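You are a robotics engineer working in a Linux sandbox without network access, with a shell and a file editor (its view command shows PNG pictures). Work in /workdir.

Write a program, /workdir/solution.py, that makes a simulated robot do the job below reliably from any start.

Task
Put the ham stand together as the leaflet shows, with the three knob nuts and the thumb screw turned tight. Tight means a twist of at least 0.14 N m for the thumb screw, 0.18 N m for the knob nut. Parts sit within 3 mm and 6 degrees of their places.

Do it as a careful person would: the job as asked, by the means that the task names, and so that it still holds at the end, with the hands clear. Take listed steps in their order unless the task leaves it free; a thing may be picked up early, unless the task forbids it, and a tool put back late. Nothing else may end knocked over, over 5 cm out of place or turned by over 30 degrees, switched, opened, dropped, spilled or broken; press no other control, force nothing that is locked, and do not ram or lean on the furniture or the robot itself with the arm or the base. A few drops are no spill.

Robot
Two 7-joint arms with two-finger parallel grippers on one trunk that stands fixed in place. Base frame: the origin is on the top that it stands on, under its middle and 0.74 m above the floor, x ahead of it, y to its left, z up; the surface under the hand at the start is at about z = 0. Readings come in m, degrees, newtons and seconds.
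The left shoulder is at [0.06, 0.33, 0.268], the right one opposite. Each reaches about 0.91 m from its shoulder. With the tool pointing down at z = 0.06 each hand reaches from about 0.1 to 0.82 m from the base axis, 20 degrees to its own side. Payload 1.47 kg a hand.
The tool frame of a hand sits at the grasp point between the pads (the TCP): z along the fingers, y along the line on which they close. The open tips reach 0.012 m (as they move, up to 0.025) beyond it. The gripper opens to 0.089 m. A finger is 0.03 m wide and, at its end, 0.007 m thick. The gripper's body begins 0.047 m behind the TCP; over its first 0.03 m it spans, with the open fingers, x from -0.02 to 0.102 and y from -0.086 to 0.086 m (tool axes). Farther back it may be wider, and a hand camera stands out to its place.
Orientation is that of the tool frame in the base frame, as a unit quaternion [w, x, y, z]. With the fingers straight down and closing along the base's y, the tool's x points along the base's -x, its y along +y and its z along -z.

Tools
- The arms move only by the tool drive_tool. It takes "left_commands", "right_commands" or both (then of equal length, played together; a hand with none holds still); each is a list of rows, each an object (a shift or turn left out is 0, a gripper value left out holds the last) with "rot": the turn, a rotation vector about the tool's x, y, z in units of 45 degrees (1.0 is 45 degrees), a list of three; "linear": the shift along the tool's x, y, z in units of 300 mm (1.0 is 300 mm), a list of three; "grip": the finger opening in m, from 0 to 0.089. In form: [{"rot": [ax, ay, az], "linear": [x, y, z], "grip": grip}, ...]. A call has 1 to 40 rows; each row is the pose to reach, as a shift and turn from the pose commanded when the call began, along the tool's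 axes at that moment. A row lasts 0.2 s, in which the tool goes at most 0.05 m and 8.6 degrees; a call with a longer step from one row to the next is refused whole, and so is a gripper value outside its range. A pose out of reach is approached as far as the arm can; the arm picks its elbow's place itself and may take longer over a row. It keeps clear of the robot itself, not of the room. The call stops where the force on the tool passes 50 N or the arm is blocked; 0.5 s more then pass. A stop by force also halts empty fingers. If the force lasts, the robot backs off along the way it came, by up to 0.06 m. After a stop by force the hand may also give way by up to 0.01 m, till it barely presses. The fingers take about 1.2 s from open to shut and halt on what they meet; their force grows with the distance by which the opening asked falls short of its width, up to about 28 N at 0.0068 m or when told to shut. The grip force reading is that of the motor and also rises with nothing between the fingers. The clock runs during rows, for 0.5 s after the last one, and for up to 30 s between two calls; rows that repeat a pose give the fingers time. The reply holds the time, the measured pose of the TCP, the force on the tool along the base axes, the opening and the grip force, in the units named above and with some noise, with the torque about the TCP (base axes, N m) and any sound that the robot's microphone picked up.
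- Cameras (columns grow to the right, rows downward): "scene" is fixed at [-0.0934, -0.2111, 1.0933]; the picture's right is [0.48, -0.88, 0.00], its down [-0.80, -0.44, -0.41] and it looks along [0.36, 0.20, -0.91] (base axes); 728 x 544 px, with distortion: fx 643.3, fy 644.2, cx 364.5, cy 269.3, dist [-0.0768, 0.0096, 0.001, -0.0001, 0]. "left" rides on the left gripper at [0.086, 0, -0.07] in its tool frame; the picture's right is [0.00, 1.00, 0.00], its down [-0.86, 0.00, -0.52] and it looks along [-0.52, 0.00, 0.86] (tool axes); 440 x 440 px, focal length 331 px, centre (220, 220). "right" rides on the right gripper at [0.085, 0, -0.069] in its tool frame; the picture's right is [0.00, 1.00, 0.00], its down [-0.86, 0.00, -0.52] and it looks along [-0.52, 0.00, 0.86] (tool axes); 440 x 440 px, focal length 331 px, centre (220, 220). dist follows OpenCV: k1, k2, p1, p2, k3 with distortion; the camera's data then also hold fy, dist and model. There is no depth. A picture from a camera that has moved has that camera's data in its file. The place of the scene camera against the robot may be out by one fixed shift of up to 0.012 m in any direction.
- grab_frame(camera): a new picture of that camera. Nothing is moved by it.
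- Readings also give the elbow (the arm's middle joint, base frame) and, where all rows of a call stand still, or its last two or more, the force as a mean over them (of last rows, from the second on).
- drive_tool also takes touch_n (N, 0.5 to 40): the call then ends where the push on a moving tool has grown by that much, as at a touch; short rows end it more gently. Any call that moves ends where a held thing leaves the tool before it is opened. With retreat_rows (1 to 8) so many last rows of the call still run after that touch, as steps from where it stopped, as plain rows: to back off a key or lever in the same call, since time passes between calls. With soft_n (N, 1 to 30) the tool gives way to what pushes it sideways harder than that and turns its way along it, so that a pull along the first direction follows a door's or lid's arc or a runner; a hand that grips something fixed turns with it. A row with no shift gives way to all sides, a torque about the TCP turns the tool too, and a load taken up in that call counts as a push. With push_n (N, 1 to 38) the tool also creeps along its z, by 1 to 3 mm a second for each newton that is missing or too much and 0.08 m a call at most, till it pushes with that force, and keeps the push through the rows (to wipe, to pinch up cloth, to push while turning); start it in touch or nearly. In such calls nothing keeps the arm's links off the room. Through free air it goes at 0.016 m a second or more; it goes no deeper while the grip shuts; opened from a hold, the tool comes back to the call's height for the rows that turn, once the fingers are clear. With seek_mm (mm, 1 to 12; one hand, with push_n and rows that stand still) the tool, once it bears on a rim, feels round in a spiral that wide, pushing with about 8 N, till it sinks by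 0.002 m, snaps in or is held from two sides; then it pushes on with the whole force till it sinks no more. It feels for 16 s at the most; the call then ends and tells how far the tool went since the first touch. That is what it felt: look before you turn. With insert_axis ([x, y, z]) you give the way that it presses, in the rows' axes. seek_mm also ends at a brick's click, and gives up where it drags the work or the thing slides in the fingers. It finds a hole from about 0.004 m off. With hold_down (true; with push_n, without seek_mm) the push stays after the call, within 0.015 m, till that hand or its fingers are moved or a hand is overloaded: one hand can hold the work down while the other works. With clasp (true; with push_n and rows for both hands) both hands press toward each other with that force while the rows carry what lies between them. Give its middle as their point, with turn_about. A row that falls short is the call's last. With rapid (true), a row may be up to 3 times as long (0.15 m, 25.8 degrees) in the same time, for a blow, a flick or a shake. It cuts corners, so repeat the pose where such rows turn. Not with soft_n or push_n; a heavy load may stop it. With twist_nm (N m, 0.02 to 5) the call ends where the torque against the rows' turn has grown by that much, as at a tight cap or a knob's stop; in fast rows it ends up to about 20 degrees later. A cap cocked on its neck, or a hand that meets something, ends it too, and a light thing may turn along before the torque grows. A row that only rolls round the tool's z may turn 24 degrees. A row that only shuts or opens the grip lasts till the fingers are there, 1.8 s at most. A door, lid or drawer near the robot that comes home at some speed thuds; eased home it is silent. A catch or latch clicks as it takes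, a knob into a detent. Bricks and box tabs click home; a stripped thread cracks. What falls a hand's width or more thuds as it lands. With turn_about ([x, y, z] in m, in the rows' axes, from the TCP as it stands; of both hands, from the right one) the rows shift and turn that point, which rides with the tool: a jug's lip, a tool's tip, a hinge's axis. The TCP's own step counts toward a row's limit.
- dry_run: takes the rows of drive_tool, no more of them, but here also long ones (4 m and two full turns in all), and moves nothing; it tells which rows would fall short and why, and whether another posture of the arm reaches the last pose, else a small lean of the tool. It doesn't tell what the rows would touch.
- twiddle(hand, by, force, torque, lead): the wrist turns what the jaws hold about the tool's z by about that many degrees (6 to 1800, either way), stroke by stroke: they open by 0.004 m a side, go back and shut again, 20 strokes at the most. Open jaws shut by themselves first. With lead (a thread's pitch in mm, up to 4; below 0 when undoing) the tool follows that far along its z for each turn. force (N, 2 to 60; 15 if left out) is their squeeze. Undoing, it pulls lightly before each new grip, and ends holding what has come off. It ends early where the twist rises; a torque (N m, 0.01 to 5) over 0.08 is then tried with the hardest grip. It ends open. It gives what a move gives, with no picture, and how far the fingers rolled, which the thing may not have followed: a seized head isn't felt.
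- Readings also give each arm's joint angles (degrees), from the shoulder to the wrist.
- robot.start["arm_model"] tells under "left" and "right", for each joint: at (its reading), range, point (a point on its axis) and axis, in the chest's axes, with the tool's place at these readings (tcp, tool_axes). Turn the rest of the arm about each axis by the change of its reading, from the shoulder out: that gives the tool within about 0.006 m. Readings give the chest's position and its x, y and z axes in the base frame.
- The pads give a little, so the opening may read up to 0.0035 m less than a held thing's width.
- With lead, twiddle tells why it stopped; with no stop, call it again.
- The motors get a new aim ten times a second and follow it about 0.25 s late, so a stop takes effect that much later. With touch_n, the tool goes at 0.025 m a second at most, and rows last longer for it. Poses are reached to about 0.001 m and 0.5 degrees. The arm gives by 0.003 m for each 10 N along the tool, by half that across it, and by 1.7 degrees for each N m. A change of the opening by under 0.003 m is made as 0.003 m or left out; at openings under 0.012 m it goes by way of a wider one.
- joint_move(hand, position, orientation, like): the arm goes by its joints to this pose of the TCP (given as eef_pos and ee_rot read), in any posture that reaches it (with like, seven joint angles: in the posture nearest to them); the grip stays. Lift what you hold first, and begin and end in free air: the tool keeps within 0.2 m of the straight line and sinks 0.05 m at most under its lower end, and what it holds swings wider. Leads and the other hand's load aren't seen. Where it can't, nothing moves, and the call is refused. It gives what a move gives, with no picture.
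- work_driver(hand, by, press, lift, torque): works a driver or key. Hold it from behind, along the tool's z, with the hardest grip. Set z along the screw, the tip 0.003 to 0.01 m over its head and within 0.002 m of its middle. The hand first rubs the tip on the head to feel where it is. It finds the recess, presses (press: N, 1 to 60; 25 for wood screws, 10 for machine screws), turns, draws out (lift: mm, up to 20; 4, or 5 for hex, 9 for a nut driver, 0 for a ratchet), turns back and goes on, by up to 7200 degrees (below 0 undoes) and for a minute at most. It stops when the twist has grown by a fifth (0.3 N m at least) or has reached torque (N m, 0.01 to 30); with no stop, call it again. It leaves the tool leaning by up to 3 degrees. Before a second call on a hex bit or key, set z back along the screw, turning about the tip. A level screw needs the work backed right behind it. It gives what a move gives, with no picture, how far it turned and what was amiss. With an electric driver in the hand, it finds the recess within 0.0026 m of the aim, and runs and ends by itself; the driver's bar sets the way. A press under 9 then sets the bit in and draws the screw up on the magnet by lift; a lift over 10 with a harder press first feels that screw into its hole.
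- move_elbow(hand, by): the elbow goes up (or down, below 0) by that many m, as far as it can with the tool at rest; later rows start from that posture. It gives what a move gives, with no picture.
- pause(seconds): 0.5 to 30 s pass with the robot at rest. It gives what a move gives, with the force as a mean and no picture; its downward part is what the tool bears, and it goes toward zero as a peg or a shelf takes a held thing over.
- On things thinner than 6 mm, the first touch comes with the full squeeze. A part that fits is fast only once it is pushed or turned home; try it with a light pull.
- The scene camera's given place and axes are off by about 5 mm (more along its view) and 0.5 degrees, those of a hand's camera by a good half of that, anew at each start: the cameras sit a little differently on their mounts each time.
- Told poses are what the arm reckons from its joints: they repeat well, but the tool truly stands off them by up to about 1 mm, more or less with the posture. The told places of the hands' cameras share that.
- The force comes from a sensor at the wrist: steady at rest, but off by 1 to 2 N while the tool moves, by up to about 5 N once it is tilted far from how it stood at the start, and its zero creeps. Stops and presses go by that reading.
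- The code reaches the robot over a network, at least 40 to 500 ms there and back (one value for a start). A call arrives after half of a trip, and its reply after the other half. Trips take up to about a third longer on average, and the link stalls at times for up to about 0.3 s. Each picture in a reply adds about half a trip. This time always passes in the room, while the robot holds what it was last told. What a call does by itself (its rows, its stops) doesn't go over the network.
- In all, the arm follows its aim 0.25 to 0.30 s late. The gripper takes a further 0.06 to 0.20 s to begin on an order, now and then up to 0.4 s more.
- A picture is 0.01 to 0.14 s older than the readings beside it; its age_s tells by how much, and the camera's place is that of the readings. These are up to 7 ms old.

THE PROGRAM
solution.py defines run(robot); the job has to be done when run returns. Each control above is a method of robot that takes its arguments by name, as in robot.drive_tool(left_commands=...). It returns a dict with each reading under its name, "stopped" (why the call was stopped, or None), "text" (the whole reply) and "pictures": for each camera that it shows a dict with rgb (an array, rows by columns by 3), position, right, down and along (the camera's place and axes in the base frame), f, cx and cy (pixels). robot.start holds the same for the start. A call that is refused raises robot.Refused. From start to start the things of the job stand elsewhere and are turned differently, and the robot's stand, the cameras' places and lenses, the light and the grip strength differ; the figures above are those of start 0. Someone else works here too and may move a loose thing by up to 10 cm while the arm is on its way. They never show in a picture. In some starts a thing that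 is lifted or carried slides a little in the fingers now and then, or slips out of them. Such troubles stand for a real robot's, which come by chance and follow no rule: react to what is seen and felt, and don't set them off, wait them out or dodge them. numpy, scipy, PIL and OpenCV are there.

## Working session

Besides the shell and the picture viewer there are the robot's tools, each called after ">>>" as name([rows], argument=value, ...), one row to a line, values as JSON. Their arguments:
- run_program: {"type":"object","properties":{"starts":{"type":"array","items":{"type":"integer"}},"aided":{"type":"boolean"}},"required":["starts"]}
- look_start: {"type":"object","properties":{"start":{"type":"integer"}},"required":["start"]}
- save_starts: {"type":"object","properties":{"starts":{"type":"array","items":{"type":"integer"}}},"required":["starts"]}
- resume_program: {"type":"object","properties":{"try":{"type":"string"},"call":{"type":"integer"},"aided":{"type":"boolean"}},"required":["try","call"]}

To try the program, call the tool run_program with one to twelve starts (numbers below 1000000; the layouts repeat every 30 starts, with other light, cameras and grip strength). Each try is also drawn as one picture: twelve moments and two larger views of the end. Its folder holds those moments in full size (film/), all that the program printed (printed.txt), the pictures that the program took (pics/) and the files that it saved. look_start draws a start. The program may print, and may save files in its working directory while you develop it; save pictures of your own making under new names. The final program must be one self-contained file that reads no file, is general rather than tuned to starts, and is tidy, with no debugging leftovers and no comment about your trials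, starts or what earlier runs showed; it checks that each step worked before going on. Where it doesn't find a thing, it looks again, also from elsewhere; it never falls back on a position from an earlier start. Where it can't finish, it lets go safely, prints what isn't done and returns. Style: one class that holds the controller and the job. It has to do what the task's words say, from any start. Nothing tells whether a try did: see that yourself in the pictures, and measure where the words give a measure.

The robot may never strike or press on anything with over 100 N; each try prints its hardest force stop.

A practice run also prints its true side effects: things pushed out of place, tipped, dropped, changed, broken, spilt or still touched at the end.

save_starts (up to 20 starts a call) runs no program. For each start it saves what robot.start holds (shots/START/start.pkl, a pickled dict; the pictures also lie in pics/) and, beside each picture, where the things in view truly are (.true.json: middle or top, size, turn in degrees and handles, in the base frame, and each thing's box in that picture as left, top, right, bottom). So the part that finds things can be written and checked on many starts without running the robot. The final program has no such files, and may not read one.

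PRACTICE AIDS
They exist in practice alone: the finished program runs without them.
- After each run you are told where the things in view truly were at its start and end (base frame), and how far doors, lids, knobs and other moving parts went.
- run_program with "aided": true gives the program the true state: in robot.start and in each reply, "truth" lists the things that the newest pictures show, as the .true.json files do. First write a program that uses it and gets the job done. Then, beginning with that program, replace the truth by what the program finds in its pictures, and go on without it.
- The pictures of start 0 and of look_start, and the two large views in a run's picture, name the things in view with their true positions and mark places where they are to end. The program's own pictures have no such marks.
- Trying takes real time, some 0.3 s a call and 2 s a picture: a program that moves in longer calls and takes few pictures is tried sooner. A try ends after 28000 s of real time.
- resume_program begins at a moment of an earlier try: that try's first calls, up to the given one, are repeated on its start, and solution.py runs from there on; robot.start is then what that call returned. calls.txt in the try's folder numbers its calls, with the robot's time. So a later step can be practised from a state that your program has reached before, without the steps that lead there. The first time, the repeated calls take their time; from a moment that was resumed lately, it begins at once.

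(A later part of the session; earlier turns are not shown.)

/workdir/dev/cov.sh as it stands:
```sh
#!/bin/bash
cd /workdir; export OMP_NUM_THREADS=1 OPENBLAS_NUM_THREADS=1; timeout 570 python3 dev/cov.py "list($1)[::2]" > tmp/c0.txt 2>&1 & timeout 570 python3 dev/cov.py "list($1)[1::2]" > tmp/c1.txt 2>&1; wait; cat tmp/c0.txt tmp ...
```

```bash
cd /workdir; export OMP_NUM_THREADS=1 OPENBLAS_NUM_THREADS=1; cat tmp/f0.txt tmp/f1.txt | grep -n -B2 -A3 "no grip"; sed -n 1,200p dev/fake.py | cut -c1-220
```

```text
33-The ham stand is put together.
34-3 817s cpu10 col:l0>0 nut:r0>0/r75 nut:l0>0/l68 blo:l0>0 nut:r0>0/r158 cra:r15w44>15 arm:l0>0 hoo:l0>0 scr:r0>0/r158 dis:r0w2>0
35:cradle block: no grip fits the block
36:cradle block: no grip fits the block
37:cradle block: no grip fits the block
38-The ham stand is put together.
39-5 801s cpu12 boa:r0(40,0) col:l0>0 nut:r0>0/r68 nut:l0>0/l60 blo:l15>15 nut:l0>0/l158 cra:l0w44>0 arm:l0>0 hoo:l0>0 scr:l0>0/l158 dis:r0w2>0
40-The ham stand is put together.
# offline planning test: kinematic robot, perfect sight
exec(open('/workdir/dev/data.py').read()); src('a_geometry','b_shapes','c_vision','d_arms','e_job')
def layout(n):
    for d in SURVEYS:
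        if int(d.split('start')[1])%30==n: return survey(d)[2]
    T={}
    for c in('scene','left','right'):
        j=json.load(open(f'/workdir/shots/{n}/pics/000_{c}.true.json')); j=j if isinstance(j,list) else j['things']
        for t in j: T[(t['name'],tuple(t['centre']))]=t
    return list(T.values())
class Kin:
    Refused=KeyError
    def __init__(s,st): s.start=dict(st)
    def put(s,h,P):
        f=s.f; x,y,z,w=Rotation.from_matrix(P[:3,:3]).as_quat(); f.state[h+'_eef_pos']=P[:3,3]; f.state[h+'_ee_rot']=[w,x,y,z]; f.state[h+'_joint angles']=postures(f.arms[h],P[None])[0][0]
    def joint_move(s,**k): s.put(k['hand'],quatpose(k['position'],k['orientation'])); s.f.t+=4; return s.f.state
    def move_elbow(s,**k): return s.f.state
    def pause(s,**k): return s.f.state
    def drive_tool(s,**k):
        f=s.f; h=f.hand; f.state['stopped']=None; f.t+=.8
        base=f.tool(); last=base; rows=k[h+'_commands']; assert 1<=len(rows)<=40; Ps=[]
        for r in rows:
            P=base@shift(*np.array(r['linear'])*.3)@turn(*np.array(r['rot'])*45); d,a=apart(last,P); rv=rotation_vector(inverse(last)@P)
            assert d<=.05 and (a<=8.6 or (a<=24 and np.hypot(*rv[:2])<1)),(d,a); last=P; f.t+=.2; Ps.append(P)
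            if 'grip' in r: f.state[h+'_width']=r['grip']+(0.011 if r['grip']>0 else .002)*(r['grip']<f.state[h+'_width']-.005 and len(rows)==1); f.t+=.7*(d<1e-6 and a<1e-3)
        if 'twist_nm' in k and f.nst>3: f.state['stopped']='twist'
        f.nst+='twist_nm' in k
        if 'touch_n' in k and f.held and k['touch_n']==2.5: last=shift(z=.006)@last
        q,st=postures(f.arms[h],np.array(Ps)); err=np.abs(forward(f.arms[h],q)[0]-np.array(Ps)).max()
        if err>.001: f.ev.append(f'!IK{err*1000:.0f}')
        s.put(h,last); return f.state
class Fake(HamStand):
    def __init__(s,n):
        st=pickle.load(open(f'/workdir/shots/{n}/start.pkl','rb')); r=Kin(st); r.f=s; super().__init__(r); s.n=n; s.t=0; s.ev=[]; s.nst=0
        s.j=[i for i,d in enumerate(SURVEYS) if int(d.split('start')[1])%30==n][0]
    def look(s): return Record(told=s.tool())
    def tighten(s,*a): super().tighten(*a); return True
    def straighten(s,b): return True
    def take_stock(s,views):
        K,_=pickle.load(open(f'/workdir/tmp/known{s.j}.pkl','rb')); s.outline=np.array([[-.1,-.9],[.75,-.9],[.75,.9],[-.1,.9]]); n=0
        for k,P in K[3:]:
            t=thing_at(k,P); n+=k=="nut"; t.pose=shift(*P[:3,3])@turn(z=heading(P)) if k in RACK else settled(t,[],1)
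            if k in RACK: t.pose[2,3]=RACK[k][2,3]; t.sunk=.03
            if k=='board': s.mounted['board']=t
            elif k in('leaflet','tray','rack'): s.fixtures.append(t)
            elif k!='nut' or n<4: s.loose.append(t)
        return True
    def sighted(s,t,*a,**k): return t.pose
    def sight_held(s,v): pass
    def find(s,t): s.ev.append('FIND'+t.kind); t.lost=False
    def drag(s,p):
        st=s.way_out(p); s.ev.append('DRAG'+p.kind); super().drag(p); p.pose=shift(*st)@p.pose
        if p.kind=='block' and abs(p.pose[2,2])<.5 and abs(unit(st)@p.pose[:3,2])>.6: p.pose=shift(*floor_at(moved(p.pose,p.shape.middle),s.things(p)))@turn(z=heading(p.pose))
    def sight_seat(s,*a): pass
    def check(s,*a): return True
    def grasp(s,part,plan):
        s.ev.append(f"{part.kind[:3]}:{plan.hand[0]}{lean(part.pose@plan.grip.pose):.0f}"+(f"w{plan.grip.width*1000:.0f}" if part.kind in('dish','cradle') else '')); super().grasp(part,plan)
        if part.kind=='board': s.ev[-1]+='(%.0f,%.0f)'%tuple(apart(part.pose,plan.pose)*np.array([1000,1]))
    def set_in(s,step,way):
        s.ev[-1]+=f">{lean(s.seats(step).poses[way]@s.held.grip.pose):.0f}"; super().set_in(step,way); s.note(s.held,s.seats(step).poses[way]); s.held.grip.pose=inverse(s.held.pose)@s.tool()
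    def put_down(s,pose): s.ev[-1]+=f">table{math.degrees(math.acos(min(1,pose[2,2]))):.0f}"; super().put_down(pose); 
    def screw_down(s,step):
        hand,arc=s.arc(step,s.seat(step),s.things(s.mounted[step.name])); s.ev[-1]+=f"/{hand[0]}{7.5*(len(arc)-1):.0f}"; s.nst=0; s.mounted[step.name].pose=shift(z=.007)@s.mounted[step.name].pose; super().screw_down(step
if __name__=='__main__':
    for n in eval(sys.argv[1]):
        if n in (9,17,19,21): continue
        t=time.time(); f=Fake(n); f.work(); print(n,f'{f.t:.0f}s cpu{time.time()-t:.0f}',' '.join(f.ev),flush=True)
```

```bash
cd /workdir; export OMP_NUM_THREADS=1 OPENBLAS_NUM_THREADS=1; time dev/cov.sh "range(120)"; cat dev/debug.py dev/stress.py | cut -c1-260
```

```text
120
OK  12 L16 block3 rest1 [374, -322, 51] cpu5 DRAGblock FINDblock blo:r0>0 ['6ng']
OK  54 L8 block3 rest1 [272, -46, 51] cpu3 DRAGblock FINDblock blo:l0>0 ['3ng']
OK  71 L28 block3 rest1 [496, 194, 51] cpu3 DRAGblock FINDblock blo:l0>0 ['3ng']
OK  109 L15 cradle5 rest0 [290, -20, 30] cpu2 cra:r15w44>15 ['3ng']
OK  101 L8 dish9 rest1 [344, 107, 38] cpu3 dis:l45w56>table90 dis:l45w56>45 ['3ng']
OK  104 L22 dish9 rest1 [269, 26, 38] cpu3 DRAGdish FINDdish DRAGdish ['6ng']
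OK  110 L16 dish9 rest1 [526, -372, 12] cpu4 DRAGdish FINDdish dis:r0w56>table180 dis:r0w56>table180 dis:r30w56>table90 dis:r45w2>45 ['3ng']
OK  118 L11 dish9 rest1 [264, 102, 38] cpu3 dis:r0w56>table180 dis:l30w56>table90 dis:l60w2>30 ['1ng']
OK  14 L3 dish9 rest1 [411, -236, 12] cpu5 dis:r0w56>table180 dis:l15w56>table180 dis:l30w56>table90 dis:l45w56>45 
OK  31 L15 dish9 rest1 [494, -165, 12] cpu4 dis:r0w56>table180 dis:r0w56>table180 dis:l30w56>table90 dis:l45w56>45 
OK  4 L22 dish9 rest1 [402, 65, 12] cpu3 dis:r0w56>table180 dis:r0w56>table180 dis:r30w56>table90 dis:r60w2>30 
OK  64 L14 dish9 rest1 [264, -147, 38] cpu4 dis:l0w56>table180 dis:l30w56>table90 dis:l60w2>30 ['1ng']
OK  79 L2 dish9 rest1 [454, -130, 12] cpu3 dis:r0w56>table180 dis:l0w56>table180 dis:l30w56>table90 dis:l60w2>30 
OK  9 L11 dish9 rest1 [335, -111, 12] cpu4 dis:r0w56>table180 dis:r0w56>table180 dis:r30w56>table90 dis:l45w56>45 
OK  117 L3 dish9 rest2 [628, -247, 55] cpu4 dis:r45w56>table90 dis:r45w56>table90 dis:l60w2>30 
OK  119 L12 dish9 rest2 [329, 203, 81] cpu3 dis:l45w56>table90 dis:l30w56>table0 dis:l0w2>0 
OK  0 L26 hoop7 rest0 [295, 423, 11] cpu2 hoo:l30>60 ['2ng']
OK  15 L28 hoop7 rest0 [345, -258, 11] cpu3 DRAGhoop FINDhoop hoo:l30>60 ['3ng']
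OK  37 L4 hoop7 rest0 [254, 324, 11] cpu3 DRAGhoop FINDhoop hoo:l30>60 ['3ng']
OK  57 L1 hoop7 rest0 [251, -11, 11] cpu3 hoo:l15>table90 hoo:l30>60 ['3ng']
OK  97 L3 hoop7 rest0 [295, 346, 11] cpu2 DRAGhoop FINDhoop hoo:l30>60 ['3ng']
OK  24 L10 nut4 rest1 [342, 81, 36] cpu5 nut:r0>table180 nut:l30>table90 nut:l45>45/l158 
OK  58 L14 nut4 rest1 [241, -135, 36] cpu7 nut:l0>table180 nut:r30>table90 nut:r30>60/r158 
OK  8 L22 nut4 rest1 [181, 70, 36] cpu5 nut:l0>table180 nut:l30>table90 nut:l45>45/l158 
OK  91 L23 nut4 rest1 [197, -152, 36] cpu5 nut:l0>table180 nut:l30>table90 nut:l45>45/l158 
OK  50 L24 screw8 rest3 [332, 100, 45] cpu6 scr:r0>table180 scr:l30>table90 scr:l30>60/l158 
OK  76 L15 screw8 rest3 [302, 394, 19] cpu5 scr:l15>table180 scr:l30>table90 scr:l30>60/l158 


# ===== development logging =====
import pickle, time, traceback, sys
KINDS={'ham stand board':'board','column':'column','square arm':'arm','hoop':'hoop','cradle block':'block','swivel cradle':'cradle','drip dish':'dish','knob nut':'nut','thumb screw':'screw','leaflet':'leaflet'}
class Spy:
    def __init__(s,r): s._r=r; s.start=r.start; s.Refused=r.Refused; s.n=0; s.f=open('dbg.txt','w'); s.truth=[]; s.tw=[]; s.t0=time.time()
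    def say(s,*a): print(*a,file=s.f,flush=True)
    def __getattr__(s,name):
        f=getattr(s._r,name)
        def g(**kw):
            s.n+=1
            try: o=f(**kw)
            except s.Refused as e: s.say(s.n,name,'REFUSED',e); raise
            if name=='grab_frame': s.truth=o.get('truth') or []; s.say(s.n,'pic',kw['camera']); return o
            h=s.job.hand; who=[]; fr=sys._getframe()
            while fr:
                if fr.f_code.co_name in('feel','fingers','travel','move','park','strokes','tighten','straighten','vantage','set_in','grasp','release','put_down','make_room','screw_down','pick') and fr.f_code.co_name not in who: who.append(fr.f_code.co_name)
                fr=fr.f_back
            s.tw.append(o[h+'_torque'][2])
            if o['time_s']>CAP: raise TimeoutError('time cap')
            rows=kw.get(h+'_commands',[]); opt={k:(v if not isinstance(v,float) else round(v,2)) for k,v in kw.items() if k in('touch_n','push_n','seek_mm','twist_nm','soft_n')}
            extra={k:v for k,v in o.items() if not k.startswith(('left_','right_','chest','text','truth','pic','stopped','time_s')) and 'joints allow' not in k}
            s.say(s.n,f"{o['time_s']:.0f}s",name[:5],'<'.join(who[:2]),h[0],len(rows),opt or '',np.round(np.array(o[h+'_eef_pos'])*1000,1).tolist(),'y%.1f'%heading(Rotation.from_quat(np.roll(o[h+'_ee_rot'],-1)).as_matrix()),'F',o.get(h+'_mean force',o[h+'_cont
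            return o
        return g
class Debug(HamStand):
    def __init__(s,r):
        super().__init__(Spy(r)); s.robot.job=s; s.say=s.robot.say; s.fits=[]; s.views={}
    def look(s):
        v=super().look(); v.n=s.robot.n; v.truth=s.robot.truth
        s.views[v.n]=dict(hand=s.hand,told=v.told,tool=v.tool,focal=v.focal,centre=v.centre,error=v.camera.error,table=getattr(v.camera,'table',None),width=v.width,held=[(r.kind,r.pose) for r in v.riders[1:]],truth=v.truth)
        return v
    def find(s,thing):
        rec=dict(kind=thing.kind,prior=thing.pose,first=s.robot.n,others=[(t.kind,t.pose) for t in s.things(thing)],outline=s.outline,find=True); s.fits.append(rec); s.say('-- find',len(s.fits)-1,thing.kind,np.round(thing.pose[:3,3]*1000).tolist())
        try: super().find(thing)
        finally: rec['last']=s.robot.n
        rec['pose']=thing.pose; s.robot.truth=[t for n,v in s.views.items() if n>rec['first'] for t in v['truth']]
        s.say('   found',not thing.lost,np.round(moved(thing.pose,thing.shape.middle)*1000).tolist(),s.err(thing.kind,thing.pose))
    def err(s,kind,pose):
        sh=SHAPES[kind]; p=moved(pose,sh.corners); c=moved(pose,sh.middle)
        T=[t for t in s.robot.truth if KINDS.get(t['name'])==kind]
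        if not T: return ''
        t=min(T,key=lambda t:math.dist(t['centre'],c)); m=360/sh.turns
        return 'err %s yaw%.0f tilt %.0f/%s'%(np.round((c-t['centre'])*1000,1).tolist(),(heading(pose)-t['yaw']+m/2)%m-m/2,math.degrees(math.acos(np.clip(pose[2,2],-1,1))),t['tilt'])
    def sighted(s,thing,views,unsure,wider,pivot=None,doubt=.6):
        fs=[fitted(thing,views,s.things(),one,pivot) for one in(unsure,wider)]
        pose=super().sighted(thing,views,unsure,wider,pivot,doubt)
        d=lambda p:'%s %.1fd'%(np.round((moved(p,thing.shape.middle)-moved(thing.pose,thing.shape.middle))*1000,1).tolist(),apart(p,thing.pose)[1])
        s.say('   fit',len(s.fits),thing.kind,'held' if pivot is not None else '','%.2f/%.2f L%.0f'%(fs[0].support,fs[1].support,fs[0].length),*(['NONE'] if pose is None else [d(pose),s.err(thing.kind,pose)]))
        for v in views: s.views[v.n].update(error=v.camera.error,table=v.camera.table,held=[(r.kind,r.pose) for r in v.riders[1:]])
        s.fits.append(dict(kind=thing.kind,prior=thing.pose,pose=pose,views=[v.n for v in views],others=[(t.kind,t.pose) for t in s.things(thing)],unsure=unsure,wider=wider,pivot=pivot,truth=s.robot.truth,near=fs[0].pose,far=fs[1].pose))
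        return pose
    def take_stock(s,views):
        t=time.process_time(); ok=super().take_stock(views); s.robot.truth=[t for v in views for t in v.truth]
        s.say('STOCK',ok,'cpu %.1f'%(time.process_time()-t))
        for t in s.things()[3:]: s.say('   ',t.kind,np.round(t.pose[:3,3]*1000,1).tolist(),'%.0f'%heading(t.pose),'%.2f'%getattr(t,'support',0),s.err(t.kind,t.pose))
        return ok
    def advance(s,step):
        s.say('== STEP',step.name,'after call',s.robot.n)
        try: return super().advance(step)
        except RuntimeError as e: s.say('!! TROUBLE',e); raise
        finally: pickle.dump((s.views,s.fits),open('fits.pkl','wb'))
    def mount(s,step):
        if s.mounted and step.on not in s.mounted: return True
        ok=super().mount(step)
        if not ok:
            s.say('!!!! FAILED',step.name); print('FAILED',step.name)
            if s.held: s.put_back()
        return True
    def grasp(s,part,plan):
        s.say('-- grasp',part.kind,plan.hand,'lean %.0f > %.0f'%(lean(part.pose@plan.grip.pose),lean(plan.pose@plan.grip.pose)),'w',plan.grip.width); super().grasp(part,plan)
    def above(s,step):
        a=super().above(step); off=inverse(s.seat(step))@s.held.pose
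        if getattr(s,'_n',0)!=s.robot.n: s._n=s.robot.n; s.say('   above',np.round(off[:3,3]*1000,1).tolist())
        return a
    def sits(s,step,views,slack):
        m=super().sits(step,views,slack); off=inverse(s.seat(step))@s.mounted[step.name].pose; s.say('   misfit',step.name,np.round(off[:3,3]*1000,1).tolist(),'%.1f'%heading(off),m); return m
    def tighten(s,*a):
        s.robot.tw=[]; r=super().tighten(*a); s.say('   TW',r,s.robot.tw[3:]); return r
    def straighten(s,b):
        r=super().straighten(b); s.say('   STRAIGHT',r,'%.1f'%heading(inverse(s.mounted['board'].pose)@b.pose)); return r
_new_view=new_view
def new_view(picture,camera,position,width):
    v=_new_view(picture,camera,position,width); v.width=width; return v
def run(robot):
    job=Debug(robot)
    try: job.work()
    except Exception: job.say(traceback.format_exc()); print(traceback.format_exc()[-600:])
    job.say('END',job.state['time_s'],'wall',round(time.time()-job.robot.t0))
TRIES=8; CAP=1550


# ===== practice only: lets parts fall on purpose, and leaves the knobs loose =====
_Debug=Debug
class Debug(_Debug):
    def __init__(s,r):
        super().__init__(r); s.rng=np.random.default_rng(int(abs(sum(r.start['left_eef_pos'])*1e4+r.start['pictures']['left']['rgb'].sum())))
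        s.drops={st.name:1 for st in STEPS}; s.drops.update({'second knob nut':0,'drip dish':2,'swivel cradle':2}); s.surveys=0; s.dragged=set()
    def screw_down(s,step):
        hand,arc=s.arc(step,s.seat(step),s.things(s.mounted[step.name])); s.say('   arc',hand,len(arc))
        if len(arc)<5: s.at_a_loss('no room to turn')
    def check(s,step,views,slack): return super().check(step,views,step.entry+.002 if step.twist else slack)
    def survey(s):
        if 'board' in s.mounted:
            s.say('!! NOT FOUND'); s.surveys+=1
            lost=[t for t in s.loose if t.lost]
            for t in lost:   # go on with the true place as an obstacle only
                s.loose=[o for o in s.loose if o is not t]
            raise GiveUp()
        super().survey()
    def drag(s,part):
        st=s.way_out(part); b=moved(part.pose,part.shape.middle); s.say('-- DRAG',part.kind,np.round(b*1000).tolist(),'by',np.round(st*1000).tolist())
        super().drag(part); s.find(part); s.say('-- DRAGGED',part.kind,np.round((moved(part.pose,part.shape.middle)-b)*1000).tolist(),'of',np.round(st*1000).tolist())
    def get_ready(s,step):
        super().get_ready(step)
        if s.held or step.name in s.mounted: return
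        for p in s.parts(step.kind)[:1]:
            if not p.sunk and step.name not in s.dragged and s.rng.random()<(.5 if step.kind in('hoop','arm') else .12):
                s.dragged.add(step.name); s.drag(p)
    def mount(s,step):
        try: return super().mount(step)
        except GiveUp: s.say('!!!! FAILED',step.name); print('GAVE UP',step.name); return True
    def set_in(s,step,way):
        if not s.drops[step.name]: return super().set_in(step,way)
        s.drops[step.name]-=1; part=s.held
        goal=shift(z=step.entry+LIFT)@s.seats(step).poses[way]@part.grip.pose
        rows=route(s.arms[s.hand],s.tool(),goal,s.balls(),s.things()+s.parked(s.hand),0.0)
        if not rows: return super().set_in(step,way)
        fine=[p for pair in zip([s.tool(),*rows],rows) for p in between(*pair,1)]
        bearers=[s.mounted['board']]+[t for t in s.fixtures if t.kind!='leaflet']
        over=[k for k,p in enumerate(fine) if k>0 and min(box_distance(t,moved(p@inverse(part.grip.pose),part.shape.middle)[None]*(1,1,0))[0] for t in bearers)<0.02]
        u=s.rng.random(); w=part.grip.width
        if u<.25 or not over:
            s.travel(goal)
            if u<.08: s.move(shift(z=.008-LIFT)@goal)
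            rows=[s.tool()]; ops=[w+.004]; kind='hover'
        else:
            k=s.rng.choice(over); rows=(fine+[fine[-1]]*2)[:k+2]; ops=[None]*k+[w+.004]*2; kind='way %d/%d'%(k,len(fine))
        s.held=None; s.drive(rows,ops); s.fingers(max(0,w-SQUEEZE)); part.pose=s.tool()@inverse(part.grip.pose); part.lost=True
        s.say('-- DROP',part.kind,kind); raise RuntimeError('slipped (on purpose)')
class GiveUp(Exception): pass
TRIES=10; CAP=1300
real	3m11.636s
user	5m37.024s
sys	0m0.384s
```

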